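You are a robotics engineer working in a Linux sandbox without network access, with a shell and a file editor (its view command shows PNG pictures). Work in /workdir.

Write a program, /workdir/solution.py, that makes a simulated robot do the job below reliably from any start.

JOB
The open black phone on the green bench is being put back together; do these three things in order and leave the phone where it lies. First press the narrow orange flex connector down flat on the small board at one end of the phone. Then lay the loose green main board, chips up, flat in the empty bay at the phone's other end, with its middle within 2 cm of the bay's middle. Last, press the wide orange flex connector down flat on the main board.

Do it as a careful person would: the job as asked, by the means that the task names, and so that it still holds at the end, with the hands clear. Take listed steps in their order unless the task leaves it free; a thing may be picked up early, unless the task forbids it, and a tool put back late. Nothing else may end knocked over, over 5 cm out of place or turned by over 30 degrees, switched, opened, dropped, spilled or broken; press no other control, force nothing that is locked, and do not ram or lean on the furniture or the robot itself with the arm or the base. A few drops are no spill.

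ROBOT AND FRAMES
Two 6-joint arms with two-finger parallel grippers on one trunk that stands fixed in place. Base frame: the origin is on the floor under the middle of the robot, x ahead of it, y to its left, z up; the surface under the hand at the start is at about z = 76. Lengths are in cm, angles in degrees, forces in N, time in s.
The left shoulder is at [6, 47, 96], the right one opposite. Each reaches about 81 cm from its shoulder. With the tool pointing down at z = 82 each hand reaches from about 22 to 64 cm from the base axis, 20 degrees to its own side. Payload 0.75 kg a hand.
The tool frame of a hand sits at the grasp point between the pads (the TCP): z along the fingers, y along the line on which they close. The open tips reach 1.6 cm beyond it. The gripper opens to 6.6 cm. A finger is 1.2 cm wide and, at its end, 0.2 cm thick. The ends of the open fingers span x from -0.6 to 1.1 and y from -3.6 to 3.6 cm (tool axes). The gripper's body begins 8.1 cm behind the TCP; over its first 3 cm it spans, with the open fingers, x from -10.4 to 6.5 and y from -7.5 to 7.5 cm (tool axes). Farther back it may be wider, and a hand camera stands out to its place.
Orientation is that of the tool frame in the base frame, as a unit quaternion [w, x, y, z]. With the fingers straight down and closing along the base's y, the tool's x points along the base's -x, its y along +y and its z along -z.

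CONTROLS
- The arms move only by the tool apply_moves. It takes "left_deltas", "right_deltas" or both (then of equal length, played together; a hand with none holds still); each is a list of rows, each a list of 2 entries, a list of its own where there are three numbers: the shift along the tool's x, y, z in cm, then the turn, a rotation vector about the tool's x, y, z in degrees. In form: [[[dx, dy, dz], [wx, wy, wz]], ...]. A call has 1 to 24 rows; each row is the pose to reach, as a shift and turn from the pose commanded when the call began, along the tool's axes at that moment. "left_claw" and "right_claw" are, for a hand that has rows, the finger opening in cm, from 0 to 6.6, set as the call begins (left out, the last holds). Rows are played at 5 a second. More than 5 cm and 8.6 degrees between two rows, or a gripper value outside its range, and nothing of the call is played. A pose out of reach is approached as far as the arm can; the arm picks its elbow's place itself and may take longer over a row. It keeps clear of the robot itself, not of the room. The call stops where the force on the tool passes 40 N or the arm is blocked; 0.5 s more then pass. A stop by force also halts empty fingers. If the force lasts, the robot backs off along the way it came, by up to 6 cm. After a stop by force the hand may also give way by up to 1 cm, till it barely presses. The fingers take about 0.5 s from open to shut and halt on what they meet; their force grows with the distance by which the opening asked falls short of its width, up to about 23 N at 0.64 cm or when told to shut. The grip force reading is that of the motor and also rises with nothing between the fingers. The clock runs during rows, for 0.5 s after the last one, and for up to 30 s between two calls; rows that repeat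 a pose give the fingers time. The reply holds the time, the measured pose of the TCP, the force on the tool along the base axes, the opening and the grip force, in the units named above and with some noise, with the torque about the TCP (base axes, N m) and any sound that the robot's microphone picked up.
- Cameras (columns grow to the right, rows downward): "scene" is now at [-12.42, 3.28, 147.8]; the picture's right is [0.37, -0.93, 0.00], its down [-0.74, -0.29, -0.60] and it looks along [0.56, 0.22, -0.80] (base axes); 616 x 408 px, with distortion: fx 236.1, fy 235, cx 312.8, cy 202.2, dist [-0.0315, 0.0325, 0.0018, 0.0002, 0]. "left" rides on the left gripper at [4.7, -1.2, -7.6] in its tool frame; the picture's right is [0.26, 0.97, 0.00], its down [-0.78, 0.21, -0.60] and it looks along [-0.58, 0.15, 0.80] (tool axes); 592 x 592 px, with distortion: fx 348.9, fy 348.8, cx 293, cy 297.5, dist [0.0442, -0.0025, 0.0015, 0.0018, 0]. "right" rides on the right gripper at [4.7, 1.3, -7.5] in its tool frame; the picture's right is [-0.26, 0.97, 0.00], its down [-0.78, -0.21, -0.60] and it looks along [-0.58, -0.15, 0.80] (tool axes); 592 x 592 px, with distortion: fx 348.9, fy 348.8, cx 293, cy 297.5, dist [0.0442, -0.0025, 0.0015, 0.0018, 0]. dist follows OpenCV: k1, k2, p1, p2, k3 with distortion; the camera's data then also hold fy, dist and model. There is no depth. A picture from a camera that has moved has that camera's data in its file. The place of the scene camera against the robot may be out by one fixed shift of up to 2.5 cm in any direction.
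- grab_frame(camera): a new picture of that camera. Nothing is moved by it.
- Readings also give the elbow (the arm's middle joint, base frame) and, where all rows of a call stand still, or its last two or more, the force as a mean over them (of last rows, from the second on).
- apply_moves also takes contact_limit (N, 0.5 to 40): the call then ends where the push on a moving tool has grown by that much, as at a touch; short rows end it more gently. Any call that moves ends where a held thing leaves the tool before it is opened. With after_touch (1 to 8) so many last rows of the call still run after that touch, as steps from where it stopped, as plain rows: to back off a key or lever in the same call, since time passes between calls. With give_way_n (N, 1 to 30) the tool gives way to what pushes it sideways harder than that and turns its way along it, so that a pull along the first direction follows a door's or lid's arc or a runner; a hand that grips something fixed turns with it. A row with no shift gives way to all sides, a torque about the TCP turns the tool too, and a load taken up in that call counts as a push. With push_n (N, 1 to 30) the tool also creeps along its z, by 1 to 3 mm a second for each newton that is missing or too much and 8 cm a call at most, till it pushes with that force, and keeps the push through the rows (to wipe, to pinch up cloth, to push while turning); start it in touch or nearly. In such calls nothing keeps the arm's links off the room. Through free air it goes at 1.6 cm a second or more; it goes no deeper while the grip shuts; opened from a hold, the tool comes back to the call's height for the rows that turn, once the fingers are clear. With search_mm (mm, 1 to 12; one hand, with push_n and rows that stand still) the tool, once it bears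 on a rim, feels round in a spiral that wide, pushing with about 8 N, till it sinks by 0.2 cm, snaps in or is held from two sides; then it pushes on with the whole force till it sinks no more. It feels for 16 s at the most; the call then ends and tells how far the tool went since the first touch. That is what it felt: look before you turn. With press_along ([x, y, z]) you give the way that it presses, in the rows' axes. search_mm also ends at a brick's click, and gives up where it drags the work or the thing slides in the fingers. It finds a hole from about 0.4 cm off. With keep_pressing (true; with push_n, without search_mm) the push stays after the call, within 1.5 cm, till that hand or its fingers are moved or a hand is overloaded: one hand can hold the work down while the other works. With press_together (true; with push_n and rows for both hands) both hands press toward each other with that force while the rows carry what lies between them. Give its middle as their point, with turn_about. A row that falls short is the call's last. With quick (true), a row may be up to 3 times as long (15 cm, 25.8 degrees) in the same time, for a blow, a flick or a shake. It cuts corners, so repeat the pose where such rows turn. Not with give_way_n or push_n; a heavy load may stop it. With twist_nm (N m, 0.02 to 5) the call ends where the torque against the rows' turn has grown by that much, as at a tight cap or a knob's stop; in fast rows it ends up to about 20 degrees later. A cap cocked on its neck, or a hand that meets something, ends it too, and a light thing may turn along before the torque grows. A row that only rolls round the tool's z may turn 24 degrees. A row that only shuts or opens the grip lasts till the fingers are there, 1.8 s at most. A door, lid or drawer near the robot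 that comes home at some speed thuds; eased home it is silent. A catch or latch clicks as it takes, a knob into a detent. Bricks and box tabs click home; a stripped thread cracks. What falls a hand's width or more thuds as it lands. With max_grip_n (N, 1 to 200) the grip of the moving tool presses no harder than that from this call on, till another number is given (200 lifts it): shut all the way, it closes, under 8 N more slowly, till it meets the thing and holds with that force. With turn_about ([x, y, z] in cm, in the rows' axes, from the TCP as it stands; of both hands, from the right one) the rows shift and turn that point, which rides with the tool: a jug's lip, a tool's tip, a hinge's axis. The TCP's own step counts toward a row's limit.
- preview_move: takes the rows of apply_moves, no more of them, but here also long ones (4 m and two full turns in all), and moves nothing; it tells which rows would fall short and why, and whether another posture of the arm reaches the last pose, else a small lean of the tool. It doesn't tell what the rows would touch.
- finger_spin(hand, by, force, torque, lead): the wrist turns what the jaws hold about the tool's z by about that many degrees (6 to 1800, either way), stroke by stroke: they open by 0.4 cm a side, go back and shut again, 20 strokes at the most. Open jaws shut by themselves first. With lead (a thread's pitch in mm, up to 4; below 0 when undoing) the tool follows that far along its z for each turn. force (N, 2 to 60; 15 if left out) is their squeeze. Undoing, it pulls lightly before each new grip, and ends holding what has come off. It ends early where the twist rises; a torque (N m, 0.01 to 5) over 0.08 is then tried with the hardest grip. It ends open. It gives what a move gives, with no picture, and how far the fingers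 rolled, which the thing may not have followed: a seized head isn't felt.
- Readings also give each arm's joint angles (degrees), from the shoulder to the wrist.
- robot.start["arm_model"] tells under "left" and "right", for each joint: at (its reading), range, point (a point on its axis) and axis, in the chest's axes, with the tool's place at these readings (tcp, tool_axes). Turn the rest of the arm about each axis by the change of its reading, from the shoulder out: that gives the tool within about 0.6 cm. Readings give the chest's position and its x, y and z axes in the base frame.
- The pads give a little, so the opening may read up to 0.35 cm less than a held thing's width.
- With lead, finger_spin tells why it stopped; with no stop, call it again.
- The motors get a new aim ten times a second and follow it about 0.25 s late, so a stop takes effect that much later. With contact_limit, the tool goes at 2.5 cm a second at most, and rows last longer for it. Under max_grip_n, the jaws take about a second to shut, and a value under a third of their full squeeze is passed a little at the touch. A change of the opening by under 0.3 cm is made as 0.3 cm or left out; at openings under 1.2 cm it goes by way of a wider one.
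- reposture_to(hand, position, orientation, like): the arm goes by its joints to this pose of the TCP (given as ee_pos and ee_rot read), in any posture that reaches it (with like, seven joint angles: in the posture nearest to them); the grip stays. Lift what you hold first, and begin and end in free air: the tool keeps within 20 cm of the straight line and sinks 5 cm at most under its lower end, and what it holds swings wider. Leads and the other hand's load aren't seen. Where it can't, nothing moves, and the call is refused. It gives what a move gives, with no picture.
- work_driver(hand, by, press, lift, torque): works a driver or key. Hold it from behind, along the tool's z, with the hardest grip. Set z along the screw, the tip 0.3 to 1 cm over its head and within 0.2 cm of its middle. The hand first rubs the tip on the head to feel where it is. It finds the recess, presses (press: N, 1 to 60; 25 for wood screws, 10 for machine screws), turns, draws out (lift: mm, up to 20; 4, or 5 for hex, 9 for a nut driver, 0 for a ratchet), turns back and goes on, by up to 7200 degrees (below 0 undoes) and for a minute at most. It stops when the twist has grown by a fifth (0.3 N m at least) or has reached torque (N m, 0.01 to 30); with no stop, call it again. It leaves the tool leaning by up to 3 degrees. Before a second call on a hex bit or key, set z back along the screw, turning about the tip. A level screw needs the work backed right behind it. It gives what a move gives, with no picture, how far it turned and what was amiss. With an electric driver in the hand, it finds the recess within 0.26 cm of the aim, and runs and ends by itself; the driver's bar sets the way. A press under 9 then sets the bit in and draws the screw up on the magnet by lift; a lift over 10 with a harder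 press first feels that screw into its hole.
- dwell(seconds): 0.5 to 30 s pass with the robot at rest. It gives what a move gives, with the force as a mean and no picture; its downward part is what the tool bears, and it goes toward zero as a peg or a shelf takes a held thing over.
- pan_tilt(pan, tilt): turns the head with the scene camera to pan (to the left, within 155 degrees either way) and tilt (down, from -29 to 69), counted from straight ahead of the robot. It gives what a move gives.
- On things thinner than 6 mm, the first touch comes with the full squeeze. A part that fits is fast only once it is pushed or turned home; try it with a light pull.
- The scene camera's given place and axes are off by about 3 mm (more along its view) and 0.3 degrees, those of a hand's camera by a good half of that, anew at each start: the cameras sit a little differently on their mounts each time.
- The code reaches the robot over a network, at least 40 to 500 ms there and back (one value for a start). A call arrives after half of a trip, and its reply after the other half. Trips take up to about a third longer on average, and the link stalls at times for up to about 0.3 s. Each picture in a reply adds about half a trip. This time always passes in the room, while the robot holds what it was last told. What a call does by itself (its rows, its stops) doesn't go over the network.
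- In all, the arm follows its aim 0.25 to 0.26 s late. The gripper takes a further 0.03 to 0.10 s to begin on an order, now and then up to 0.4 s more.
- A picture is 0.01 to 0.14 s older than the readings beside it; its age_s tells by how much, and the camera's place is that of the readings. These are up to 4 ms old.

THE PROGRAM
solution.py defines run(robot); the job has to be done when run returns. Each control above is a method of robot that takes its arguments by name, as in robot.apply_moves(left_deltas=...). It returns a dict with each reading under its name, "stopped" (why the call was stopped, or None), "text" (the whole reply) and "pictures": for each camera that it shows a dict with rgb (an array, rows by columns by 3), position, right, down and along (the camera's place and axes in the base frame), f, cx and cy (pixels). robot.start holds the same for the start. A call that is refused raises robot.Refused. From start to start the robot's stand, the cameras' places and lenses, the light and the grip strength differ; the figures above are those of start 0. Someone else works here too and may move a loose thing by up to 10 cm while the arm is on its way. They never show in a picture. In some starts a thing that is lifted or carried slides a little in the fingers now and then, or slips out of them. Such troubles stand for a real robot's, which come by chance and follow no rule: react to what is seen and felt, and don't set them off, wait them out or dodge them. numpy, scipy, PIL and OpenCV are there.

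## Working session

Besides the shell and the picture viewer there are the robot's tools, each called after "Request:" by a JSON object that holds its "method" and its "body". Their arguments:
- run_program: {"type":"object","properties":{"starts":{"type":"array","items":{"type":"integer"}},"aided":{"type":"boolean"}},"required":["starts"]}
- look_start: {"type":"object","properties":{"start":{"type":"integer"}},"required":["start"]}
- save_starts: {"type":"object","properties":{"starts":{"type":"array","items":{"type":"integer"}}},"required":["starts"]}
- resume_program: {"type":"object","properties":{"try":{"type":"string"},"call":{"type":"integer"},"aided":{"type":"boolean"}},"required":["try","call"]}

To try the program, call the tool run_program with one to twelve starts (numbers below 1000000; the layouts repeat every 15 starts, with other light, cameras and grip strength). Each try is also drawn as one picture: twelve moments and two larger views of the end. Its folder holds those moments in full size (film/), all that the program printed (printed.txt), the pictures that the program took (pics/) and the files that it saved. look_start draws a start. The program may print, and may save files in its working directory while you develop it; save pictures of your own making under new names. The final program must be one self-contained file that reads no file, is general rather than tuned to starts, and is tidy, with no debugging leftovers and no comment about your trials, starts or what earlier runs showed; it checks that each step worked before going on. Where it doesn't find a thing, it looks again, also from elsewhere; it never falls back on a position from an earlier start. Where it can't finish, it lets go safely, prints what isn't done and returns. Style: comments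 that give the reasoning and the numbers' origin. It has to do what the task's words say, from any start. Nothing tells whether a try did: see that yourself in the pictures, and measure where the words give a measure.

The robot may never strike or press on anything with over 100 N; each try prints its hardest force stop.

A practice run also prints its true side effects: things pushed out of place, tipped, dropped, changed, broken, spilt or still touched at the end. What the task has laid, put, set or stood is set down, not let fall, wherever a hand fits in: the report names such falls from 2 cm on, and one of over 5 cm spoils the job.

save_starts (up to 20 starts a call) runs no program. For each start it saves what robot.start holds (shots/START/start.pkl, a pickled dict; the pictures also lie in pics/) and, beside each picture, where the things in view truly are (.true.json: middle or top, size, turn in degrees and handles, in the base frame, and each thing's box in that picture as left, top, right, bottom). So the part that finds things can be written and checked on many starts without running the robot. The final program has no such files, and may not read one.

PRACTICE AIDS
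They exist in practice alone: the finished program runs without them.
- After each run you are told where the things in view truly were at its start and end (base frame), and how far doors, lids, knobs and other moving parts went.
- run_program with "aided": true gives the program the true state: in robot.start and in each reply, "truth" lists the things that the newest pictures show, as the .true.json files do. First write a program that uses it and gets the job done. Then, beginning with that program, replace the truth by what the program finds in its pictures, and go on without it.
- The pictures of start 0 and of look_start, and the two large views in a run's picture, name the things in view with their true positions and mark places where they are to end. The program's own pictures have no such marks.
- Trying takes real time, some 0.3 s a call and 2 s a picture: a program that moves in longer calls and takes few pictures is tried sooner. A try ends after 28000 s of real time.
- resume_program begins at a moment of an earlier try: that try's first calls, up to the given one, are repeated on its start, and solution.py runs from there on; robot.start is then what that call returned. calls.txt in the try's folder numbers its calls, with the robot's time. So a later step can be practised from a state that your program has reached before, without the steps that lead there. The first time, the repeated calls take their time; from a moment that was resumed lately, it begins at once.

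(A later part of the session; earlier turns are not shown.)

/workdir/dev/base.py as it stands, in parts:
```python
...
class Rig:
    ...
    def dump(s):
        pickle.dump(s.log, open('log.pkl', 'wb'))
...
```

View /workdir/v/a.png

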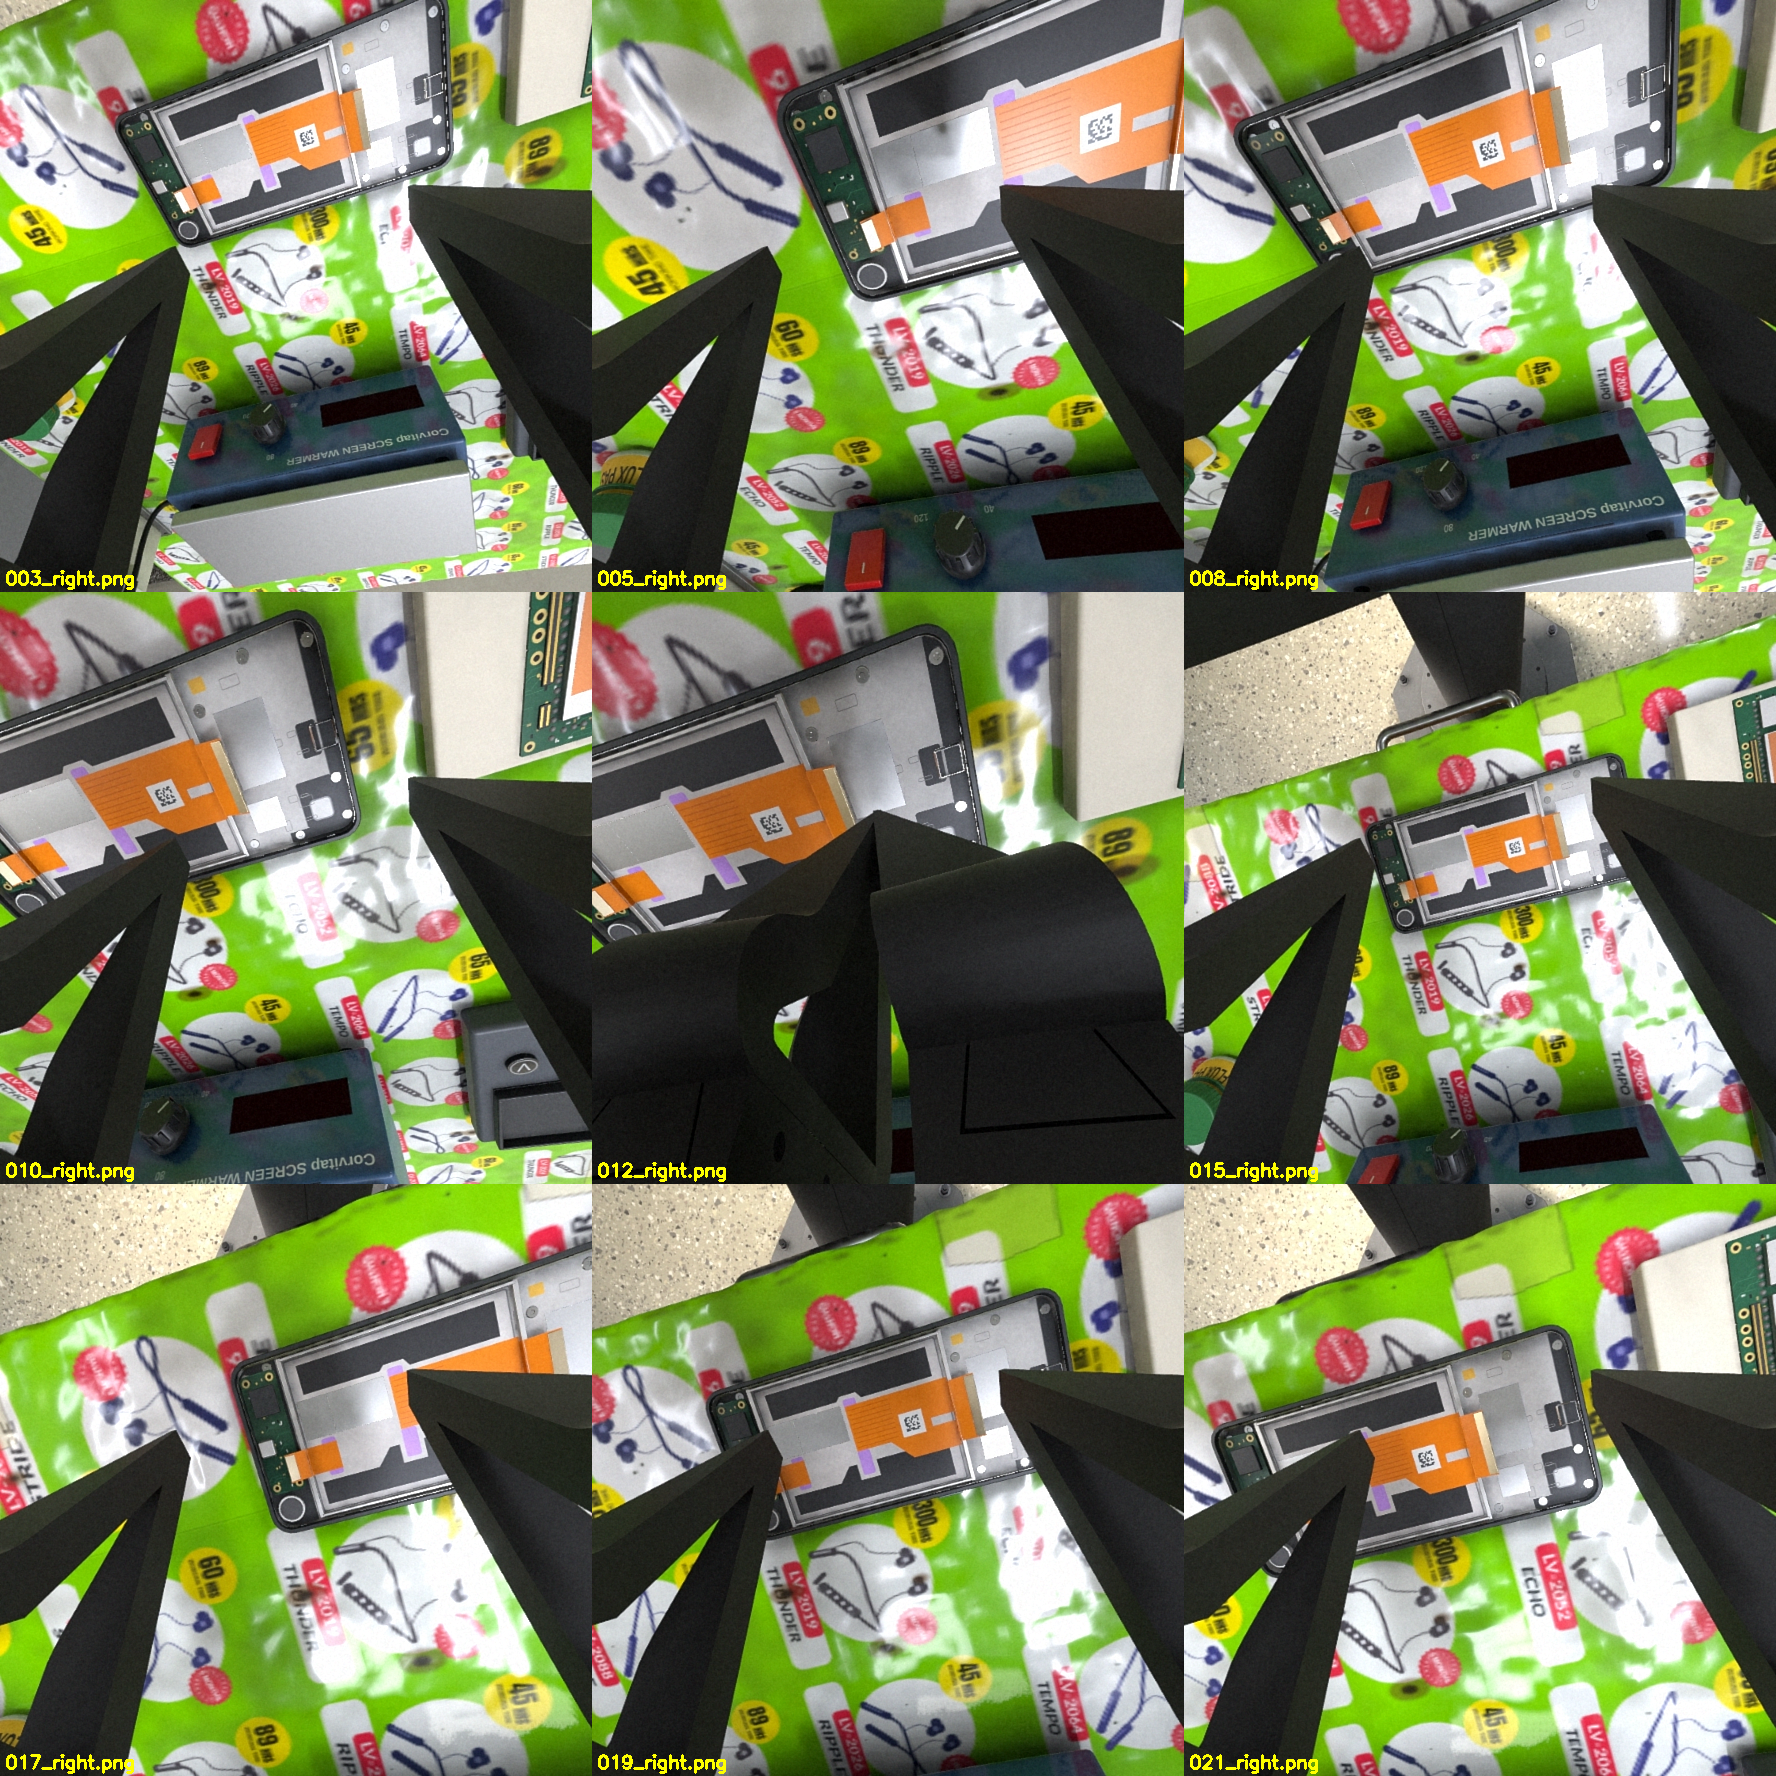

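View /workdir/v/b.png

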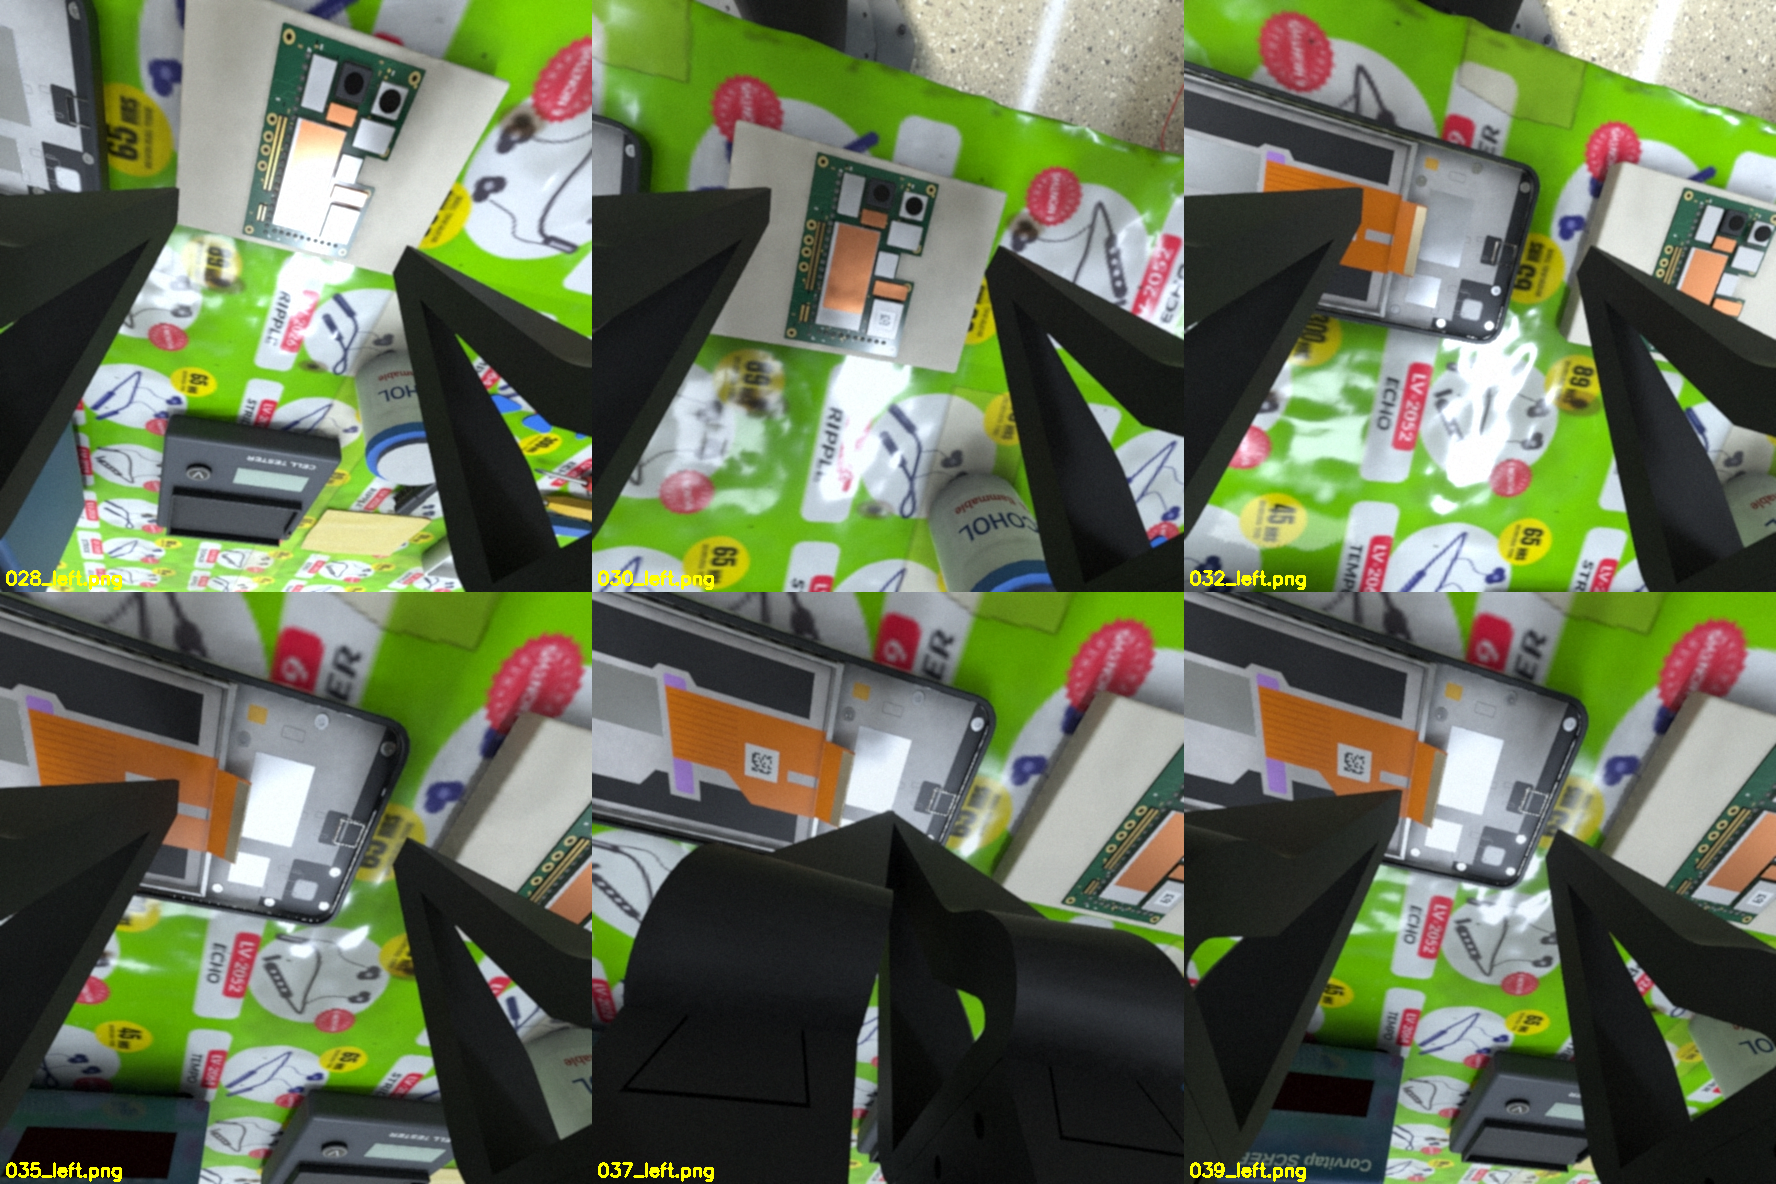

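```bash
cd /workdir; cat > dev/sfm.py <<'E'
import pickle,cv2,numpy as np,itertools
from scipy.spatial.transform import Rotation as Rot
from scipy.optimize import least_squares
from scipy.sparse import lil_matrix
np.set_printoptions(precision=3,suppress=True,linewidth=160)
log=pickle.load(open('runs/002_start6/log.pkl','rb'))
V=[]
for i,r in enumerate(log):
    for c,p in r['pictures'].items():
        if c!='scene': V.append((i+1,c,p,r))
print(len(V))
sift=cv2.SIFT_create(contrastThreshold=0.02)
F=[]
for n,c,p,r in V:
    g=cv2.cvtColor(p['rgb'],cv2.COLOR_RGB2GRAY)
    g2=cv2.resize(g,None,fx=2,fy=2,interpolation=cv2.INTER_CUBIC)
    k,d=sift.detectAndCompute(g2,None)
    uv=(np.array([a.pt for a in k])-0.25+0.5)/2-0.5
    K=np.array([[p['f'],0,p['cx']],[0,p['fy'],p['cy']],[0,0,1]])
    xn=cv2.undistortPoints(uv[:,None],K,p['dist'])[:,0]
    R=np.array([p['right'],p['down'],p['along']]); u,_,vt=np.linalg.svd(R);R=u@vt
    ray=np.c_[xn,np.ones(len(xn))]@R
    t=(76.3-p['position'][2])/ray[:,2]
    W=p['position']+ray*t[:,None]
    ok=(t>0)&(W[:,0]<46)&(W[:,0]>24)&(abs(W[:,1])<25)
    d=np.sqrt(d/d.sum(1,keepdims=True))
    F.append(dict(xn=xn[ok],d=d[ok],W=W[ok],R=R,C=np.array(p['position'],float)))
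par={}
def find(a):
    while par.setdefault(a,a)!=a: a=par[a]
    return a
bf=cv2.BFMatcher()
for a,b in itertools.combinations(range(len(V)),2):
    m=bf.knnMatch(F[a]['d'],F[b]['d'],k=2)
    m=[x for x,y in m if x.distance<0.75*y.distance and np.linalg.norm(F[a]['W'][x.queryIdx]-F[b]['W'][x.trainIdx])<3]
    if len(m)<20: continue
    A=F[a]['xn'][[x.queryIdx for x in m]];B=F[b]['xn'][[x.trainIdx for x in m]]
    E,inl=cv2.findEssentialMat(A,B,np.eye(3),cv2.RANSAC,0.999,1/350)
    for x,i in zip(m,inl[:,0]):
        if i: par[find((a,x.queryIdx))]=find((b,x.trainIdx))
T={}
for k in list(par): T.setdefault(find(k),[]).append(k)
T=[t for t in T.values() if len(t)>=3 and len(set(a for a,_ in t))==len(t)]
print(len(T))
obs=np.array([(j,a) for j,t in enumerate(T) for a,i in t]); xy=np.array([F[a]['xn'][i] for t in T for a,i in t])
P0=np.array([np.mean([F[a]['W'][i] for a,i in t],0) for t in T])
R0=np.array([f['R'] for f in F]);C0=np.array([f['C'] for f in F]);nv=len(V)
def unpack(x):
    c=x[:nv*6].reshape(-1,6);return R0@Rot.from_rotvec(c[:,:3]).as_matrix().transpose(0,2,1),C0+c[:,3:],x[nv*6:].reshape(-1,3)
def res(x):
    R,C,P=unpack(x)
    q=np.einsum('nij,nj->ni',R[obs[:,1]],P[obs[:,0]]-C[obs[:,1]])
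    return np.r_[((q[:,:2]/q[:,2:]-xy)*349).ravel(),(x[:nv*6].reshape(-1,6)*[1,1,1,.1,.1,.1]).ravel(),(P[:,2]-76.3)*0.01]
S=lil_matrix((len(obs)*2+nv*6+len(T),nv*6+len(T)*3),dtype=int)
for k,(j,a) in enumerate(obs):
    S[2*k:2*k+2,a*6:a*6+6]=1;S[2*k:2*k+2,nv*6+j*3:nv*6+j*3+3]=1
for k in range(nv*6): S[len(obs)*2+k,k]=1
for k in range(len(T)): S[len(obs)*2+nv*6+k,nv*6+3*k+2]=1
x=np.r_[np.zeros(nv*6),P0.ravel()]
for sc in (5,1,0.4):
    s=least_squares(res,x,jac_sparsity=S,loss='cauchy' if sc<5 else 'soft_l1',f_scale=sc,x_scale='jac',max_nfev=60);x=s.x
    e=np.linalg.norm(res(x)[:len(obs)*2].reshape(-1,2),axis=1);print(np.median(e),np.mean(e<1))
R,C,P=unpack(x)
err=np.array([e[obs[:,0]==j].max() for j in range(len(T))])
pickle.dump(dict(R=R,C=C,P=P,err=err,V=V,R0=R0,C0=C0,nt=np.array([len(t) for t in T])),open('dev/sfm.pkl','wb'))
for a in range(nv): print(V[a][:2],(obs[:,1]==a).sum(),np.degrees(x[a*6:a*6+3]),C[a]-C0[a])
E
time python3 dev/sfm.py
```

```text
16
1035
0.22446961365448673 0.9409952606635071
0.22446961363886725 0.9409952606635071
0.22446961360073608 0.9414691943127962
(3, 'right') 463 [ 0.425  0.848 -1.357] [0.178 0.109 0.086]
(5, 'right') 183 [ 0.445  0.52  -2.063] [0.506 0.077 0.249]
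(7, 'right') 341 [ 0.359  0.863 -1.661] [0.334 0.085 0.169]
(9, 'right') 238 [ 0.267  1.207 -1.125] [ 0.282 -0.047  0.116]
(11, 'right') 159 [ 0.297  1.44  -1.311] [ 0.369 -0.089  0.175]
(13, 'right') 525 [ 0.216  0.662 -0.844] [0.153 0.042 0.23 ]
(15, 'right') 267 [ 0.254  0.312 -1.706] [0.428 0.159 0.372]
(17, 'right') 487 [ 0.242  0.687 -1.229] [0.276 0.069 0.29 ]
(19, 'right') 427 [ 0.132  0.844 -0.696] [ 0.266 -0.074  0.272]
(22, 'left') 79 [-0.789 -2.049  1.512] [-0.657  0.054 -0.42 ]
(24, 'left') 82 [-0.786 -1.742  1.337] [-0.492 -0.165 -0.326]
(26, 'left') 88 [-0.262 -1.862  1.18 ] [-0.546 -0.072 -0.342]
(28, 'left') 267 [-0.235 -1.999  1.49 ] [-0.374  0.039 -0.092]
(30, 'left') 203 [-0.455 -2.075  1.566] [-0.246 -0.219 -0.083]
(32, 'left') 182 [-1.452 -1.51   1.523] [-0.177  0.043 -0.002]
(34, 'left') 229 [-1.258 -1.823  1.527] [-0.239 -0.002 -0.021]
real	0m9.359s
user	0m14.296s
sys	0m0.508s
```

```bash
cd /workdir; cat > dev/al.py <<'E'
import pickle,cv2,numpy as np
from scipy.spatial.transform import Rotation as Rot
np.set_printoptions(precision=3,suppress=True,linewidth=160)
d=pickle.load(open('dev/sfm.pkl','rb'))
P=d['P'][(d['err']<0.8)]
bench=P[~((abs(P[:,0]-33)<5.5)&(P[:,1]>-12)&(P[:,1]<21))]
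b=bench
for it in range(8):
    A=np.c_[b[:,:2],np.ones(len(b))];c=np.linalg.lstsq(A,b[:,2],rcond=None)[0]
    r=np.c_[bench[:,:2],np.ones(len(bench))]@c-bench[:,2]; b=bench[abs(r)<max(0.05,2*np.std(A@c-b[:,2]))]
print(c,len(b),len(bench),np.std(A@c-b[:,2]) if len(A)==len(b) else '')
n=np.array([-c[0],-c[1],1]);n/=np.linalg.norm(n)
Q=Rot.align_vectors([[0,0,1]],[n])[0].as_matrix()
o=np.array([33,-2,c@[33,-2,1]])
def tr(X): return (X-o)@Q.T+[33,-2,76]
d['P']=tr(d['P']);d['C']=tr(d['C']);d['R']=d['R']@Q.T
pickle.dump(d,open('dev/sfm2.pkl','wb'))
P=d['P'][(d['err']<0.8)&(d['nt']>=4)]
ph=P[(abs(P[:,0]-33)<3.6)&(abs(P[:,1]+2)<8)]
print(np.histogram(ph[:,2],np.arange(76,77.2,0.05)))
ph=P[(abs(P[:,0]-32)<3.6)&(abs(P[:,1]-14)<3)]
print(np.histogram(ph[:,2],np.arange(77,78,0.05)))
E
python3 dev/al.py
cat > dev/ortho.py <<'E'
import pickle,cv2,numpy as np
def proj(p,R,C,X):
    q=(X-C)@R.T; x=q[...,0]/q[...,2];y=q[...,1]/q[...,2]
    k1,k2,p1,p2,k3=p['dist'];r2=x*x+y*y;f=1+k1*r2+k2*r2*r2
    return np.stack([(x*f+2*p1*x*y+p2*(r2+2*x*x))*p['f']+p['cx'],(y*f+p1*(r2+2*y*y)+2*p2*x*y)*p['fy']+p['cy']],-1)
def ortho(p,R,C,x0,x1,y0,y1,z,s):
    # columns: y, rows: x
    ys=y0+(np.arange(int((y1-y0)*s))+.5)/s; xs=x0+(np.arange(int((x1-x0)*s))+.5)/s
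    Y,X=np.meshgrid(ys,xs); uv=proj(p,R,C,np.stack([X,Y,np.full_like(X,z)],-1)).astype(np.float32)
    return cv2.remap(p['rgb'][...,::-1],uv[...,0],uv[...,1],cv2.INTER_CUBIC)
def grid(im,x0,x1,y0,y1,s,st=1):
    im=im.copy()
    for y in np.arange(np.ceil(y0),y1,st):
        u=int(round((y-y0)*s));cv2.line(im,(u,0),(u,14),(0,0,255),1);cv2.putText(im,'%g'%y,(u+2,26),0,0.5,(0,0,255),1)
        for x in np.arange(np.ceil(x0),x1,st): cv2.circle(im,(u,int(round((x-x0)*s))),1,(255,0,0),-1)
    for x in np.arange(np.ceil(x0),x1,st):
        v=int(round((x-x0)*s));cv2.line(im,(0,v),(14,v),(0,0,255),1);cv2.putText(im,'%g'%x,(16,v+4),0,0.5,(0,0,255),1)
    return im
E
python3 -c "
import sys;sys.path.insert(0,'dev')
from ortho import *
d=pickle.load(open('dev/sfm2.pkl','rb'))
a=ortho(d['V'][7][2],d['R'][7],d['C'][7],28,38,-11,7,76.9,90)
b=ortho(d['V'][11][2],d['R'][11],d['C'][11],27,37,5,23,77.2,90)
cv2.imwrite('v/o.png',np.vstack([grid(a,28,38,-11,7,90),grid(b,27,37,5,23,90)]))
"
```

```text
[ 0.022 -0.024 75.176] 243 336 
(array([ 0,  0,  1,  0,  0,  2,  2,  8, 24, 55,  7, 16,  3,  1,  2,  3,  0,  0,  0,  2,  0,  0,  0,  0]), array([76.  , 76.05, 76.1 , 76.15, 76.2 , 76.25, 76.3 , 76.35, 76.4 , 76.45, 76.5 , 76.55, 76.6 , 76.65, 76.7 , 76.75, 76.8 , 76.85, 76.9 , 76.95, 77.  ,
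       77.05, 77.1 , 77.15, 77.2 ]))
(array([0, 0, 0, 0, 0, 1, 4, 5, 0, 0, 1, 2, 0, 0, 0, 0, 0, 0, 0]), array([77.  , 77.05, 77.1 , 77.15, 77.2 , 77.25, 77.3 , 77.35, 77.4 , 77.45, 77.5 , 77.55, 77.6 , 77.65, 77.7 , 77.75, 77.8 , 77.85, 77.9 , 77.95]))
```

View /workdir/v/o.png

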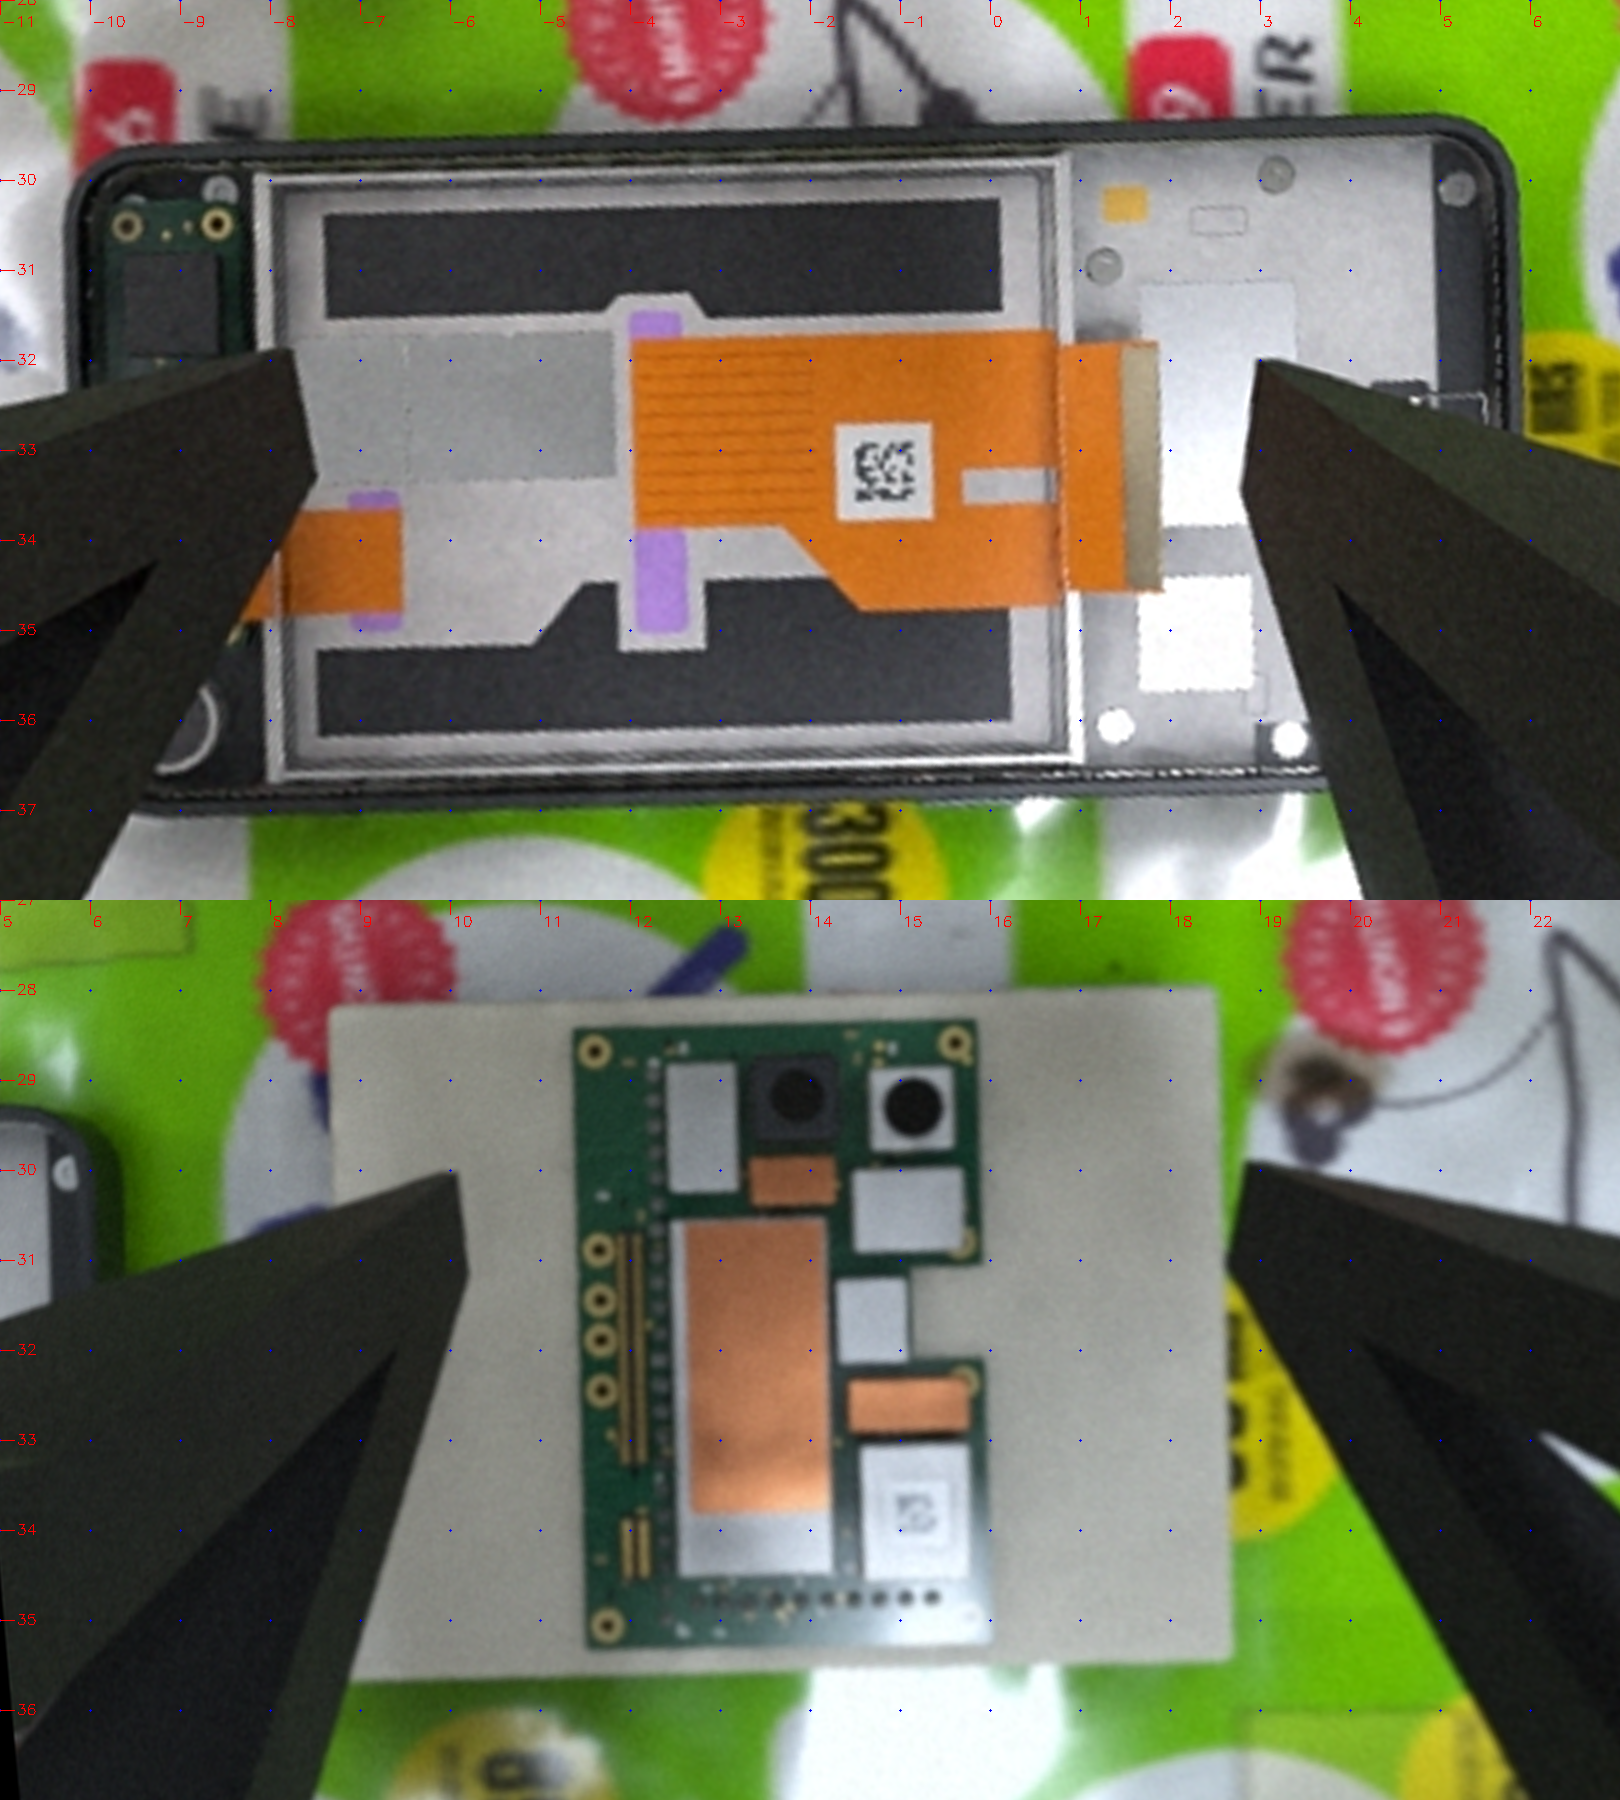

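```bash
cd /workdir; python3 - <<'E'
s=open('dev/sfm.py').read()
a=s.index('for sc in (5,1,0.4):');b=s.index('R,C,P=unpack(x)\nerr')
new='''
from scipy.optimize._numdiff import approx_derivative,group_columns
from scipy.sparse.linalg import spsolve
import scipy.sparse as sp
S=S.tocsr();G=group_columns(S)
for it,sc in enumerate([5]*4+[1]*5+[0.4]*15):
    r=res(x);J=approx_derivative(res,x,method='3-point',sparsity=(S,G))
    e=np.linalg.norm(r[:len(obs)*2].reshape(-1,2),axis=1)
    w=np.r_[np.repeat(1/(1+(e/sc)**2),2),np.ones(len(r)-2*len(obs))]
    H=(J.T@sp.diags(w)@J).tocsc();dx=spsolve(H+sp.eye(len(x))*1e-6,-J.T@(w*r));x=x+dx
    print(np.median(e),np.mean(e<1),abs(dx[:nv*6]).max())
'''
open('dev/sfm.py','w').write(s[:a]+new+s[b:])
E
python3 dev/sfm.py | tail -19; python3 dev/al.py
python3 -c "
import sys;sys.path.insert(0,'dev')
from ortho import *
d=pickle.load(open('dev/sfm2.pkl','rb'))
a=ortho(d['V'][0][2],d['R'][0],d['C'][0],28,38,-11,7,76.9,90)
b=ortho(d['V'][11][2],d['R'][11],d['C'][11],27,37,5,23,77.2,90)
cv2.imwrite('v/o.png',np.vstack([grid(a,28,38,-11,7,90),grid(b,27,37,5,23,90)]))
"
```

```text
0.15763078732828234 0.9412322274881516 0.01852185732588361
0.15745859247612404 0.9414691943127962 0.015237426723796552
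0.15746086802392578 0.9412322274881516 0.03041453044510393
(3, 'right') 463 [ 0.978  1.248 -1.994] [ 0.18   0.1   -0.047]
(5, 'right') 183 [ 0.924  0.919 -2.693] [0.385 0.217 0.154]
(7, 'right') 341 [ 0.936  1.226 -2.287] [0.286 0.113 0.084]
(9, 'right') 238 [ 0.924  1.357 -1.776] [ 0.244 -0.094  0.087]
(11, 'right') 159 [ 0.932  1.413 -1.95 ] [ 0.286 -0.101  0.151]
(13, 'right') 525 [ 0.619  1.162 -1.484] [0.184 0.037 0.056]
(15, 'right') 267 [ 0.646  0.842 -2.333] [0.326 0.266 0.23 ]
(17, 'right') 487 [ 0.675  1.146 -1.867] [0.233 0.097 0.173]
(19, 'right') 427 [ 0.59   1.258 -1.349] [ 0.25  -0.09   0.205]
(22, 'left') 79 [-0.27  -1.46   0.953] [-0.414 -0.1   -0.39 ]
(24, 'left') 82 [-0.401 -1.293  0.782] [-0.364 -0.225 -0.259]
(26, 'left') 88 [ 0.15  -1.324  0.613] [-0.399 -0.169 -0.285]
(28, 'left') 267 [ 0.175 -1.598  0.812] [-0.406  0.051 -0.146]
(30, 'left') 203 [-0.391 -1.591  0.874] [-0.247 -0.059 -0.033]
(32, 'left') 182 [-0.432 -1.589  0.889] [-0.272 -0.025 -0.068]
(34, 'left') 229 [-0.441 -1.606  0.898] [-0.27  -0.02  -0.067]
[ 0.016 -0.013 75.483] 241 319 
(array([ 0,  0,  0,  0,  0,  0,  4,  8, 54, 18, 12,  9,  1,  1,  2,  1,  0,  0,  0,  1,  0,  0,  0,  0]), array([76.  , 76.05, 76.1 , 76.15, 76.2 , 76.25, 76.3 , 76.35, 76.4 , 76.45, 76.5 , 76.55, 76.6 , 76.65, 76.7 , 76.75, 76.8 , 76.85, 76.9 , 76.95, 77.  ,
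       77.05, 77.1 , 77.15, 77.2 ]))
(array([0, 0, 0, 0, 1, 2, 5, 4, 0, 1, 2, 0, 0, 0, 0, 0, 0, 0, 0]), array([77.  , 77.05, 77.1 , 77.15, 77.2 , 77.25, 77.3 , 77.35, 77.4 , 77.45, 77.5 , 77.55, 77.6 , 77.65, 77.7 , 77.75, 77.8 , 77.85, 77.9 , 77.95]))
```

View /workdir/v/o.png

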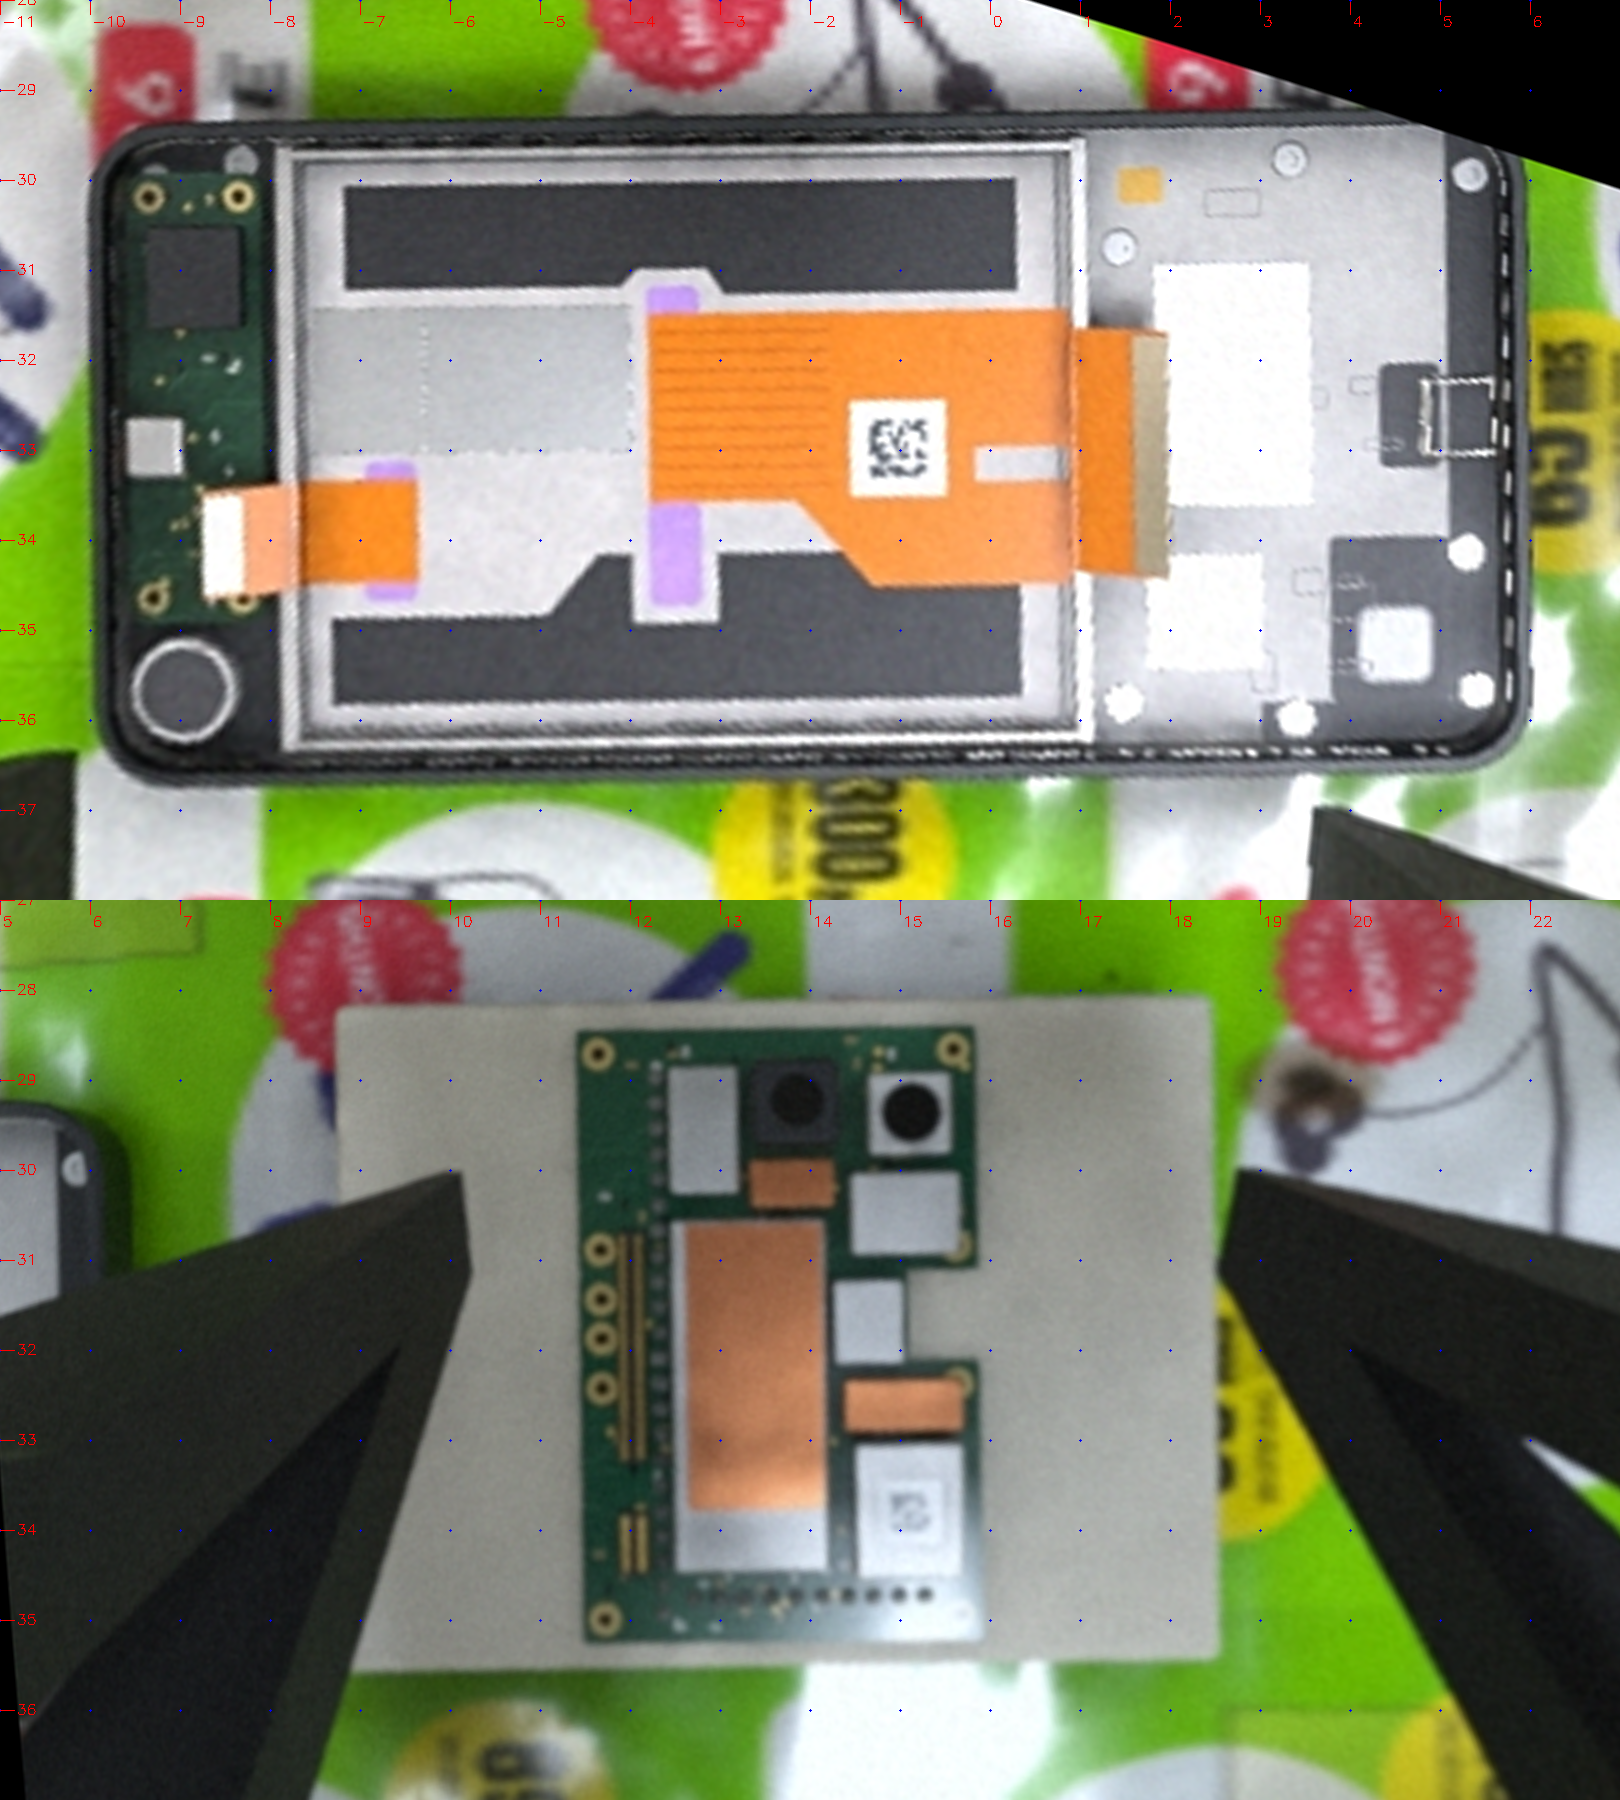

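```bash
cd /workdir; cat > dev/al2.py <<'E'
import sys;sys.path.insert(0,'dev')
from ortho import *
from scipy.spatial.transform import Rotation as Rot
from scipy.optimize import minimize
from scipy.ndimage import map_coordinates,gaussian_gradient_magnitude
np.set_printoptions(precision=3,suppress=True,linewidth=160)
d=pickle.load(open('dev/sfm2.pkl','rb'))
def sim(x):
    Q=Rot.from_euler('z',x[1],degrees=True).as_matrix();o=np.array([32,14,76])
    f=lambda X:(X-o)@Q.T*x[0]+o+[x[2],x[3],0]
    return f,Q
t=np.linspace(-.9,.9,40)
E=np.r_[np.c_[32+3.8*t,9+0*t],np.c_[32+3.8*t,19+0*t],np.c_[28.2+0*t,14+5*t],np.c_[35.8+0*t,14+5*t]];E=np.c_[E,np.full(len(E),77.2)]
def cost(x,sg):
    f,Q=sim(x);c=0
    for v in (9,10,11):
        uv=proj(d['V'][v][2],d['R'][v]@Q.T,f(d['C'][v]),E)
        c-=np.minimum(map_coordinates(G[v],uv.T[::-1],order=1),40/sg).sum()
    return c
x=np.array([1.027,-0.8,0.19,0.36])
for sg in (3,1.5,1):
    G={v:gaussian_gradient_magnitude(d['V'][v][2]['rgb'][...,2].astype(float),sg) for v in (9,10,11)}
    x=minimize(cost,x,args=(sg,),method='Nelder-Mead',options=dict(initial_simplex=np.r_[[x],x+np.diag([.003,.2,.03,.03])])).x;print(x)
f,Q=sim(x)
d['P']=f(d['P']);d['C']=f(d['C']);d['R']=d['R']@Q.T
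pickle.dump(d,open('dev/sfm3.pkl','wb'))
for v in range(16):
    print(d['V'][v][:2],Rot.from_matrix(d['R'][v].T@d['R0'][v]).as_rotvec(degrees=True),d['C'][v]-d['C0'][v])
a=ortho(d['V'][7][2],d['R'][7],d['C'][7],28.5,37.5,-11,7,76.4,100)
b=ortho(d['V'][0][2],d['R'][0],d['C'][0],28.5,37.5,-11,7,76.4,100)
cv2.imwrite('v/o.png',np.vstack([grid(a,28.5,37.5,-11,7,100),grid(b,28.5,37.5,-11,7,100)]))
E
python3 dev/al2.py
```

```text
[ 1.025 -1.014  0.18   0.34 ]
[ 1.026 -0.95   0.192  0.347]
[ 1.024 -0.811  0.196  0.353]
(3, 'right') [ 1.727  2.154 -2.805] [ 0.414 -0.132  0.473]
(5, 'right') [ 1.665  1.83  -3.506] [ 0.418 -0.04   0.411]
(7, 'right') [ 1.682  2.135 -3.098] [ 0.449 -0.064  0.488]
(9, 'right') [ 1.675  2.263 -2.586] [ 0.476 -0.108  0.524]
(11, 'right') [ 1.683  2.319 -2.76 ] [ 0.47  -0.097  0.543]
(13, 'right') [ 1.371  2.068 -2.293] [ 0.52  -0.256  0.596]
(15, 'right') [ 1.389  1.754 -3.144] [ 0.476 -0.081  0.511]
(17, 'right') [ 1.424  2.054 -2.676] [ 0.488 -0.139  0.566]
(19, 'right') [ 1.344  2.163 -2.156] [ 0.534 -0.207  0.626]
(22, 'left') [ 0.483 -0.564  0.134] [-0.016  0.01   0.338]
(24, 'left') [ 0.352 -0.395 -0.035] [-0.067 -0.052  0.298]
(26, 'left') [ 0.901 -0.429 -0.208] [-0.04  -0.012  0.256]
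(28, 'left') [ 0.926 -0.704 -0.012] [-0.153 -0.067  0.247]
(30, 'left') [ 0.361 -0.693  0.056] [-0.148 -0.08   0.32 ]
(32, 'left') [ 0.32  -0.691  0.071] [-0.144 -0.067  0.33 ]
(34, 'left') [ 0.311 -0.709  0.079] [-0.142 -0.061  0.331]
```

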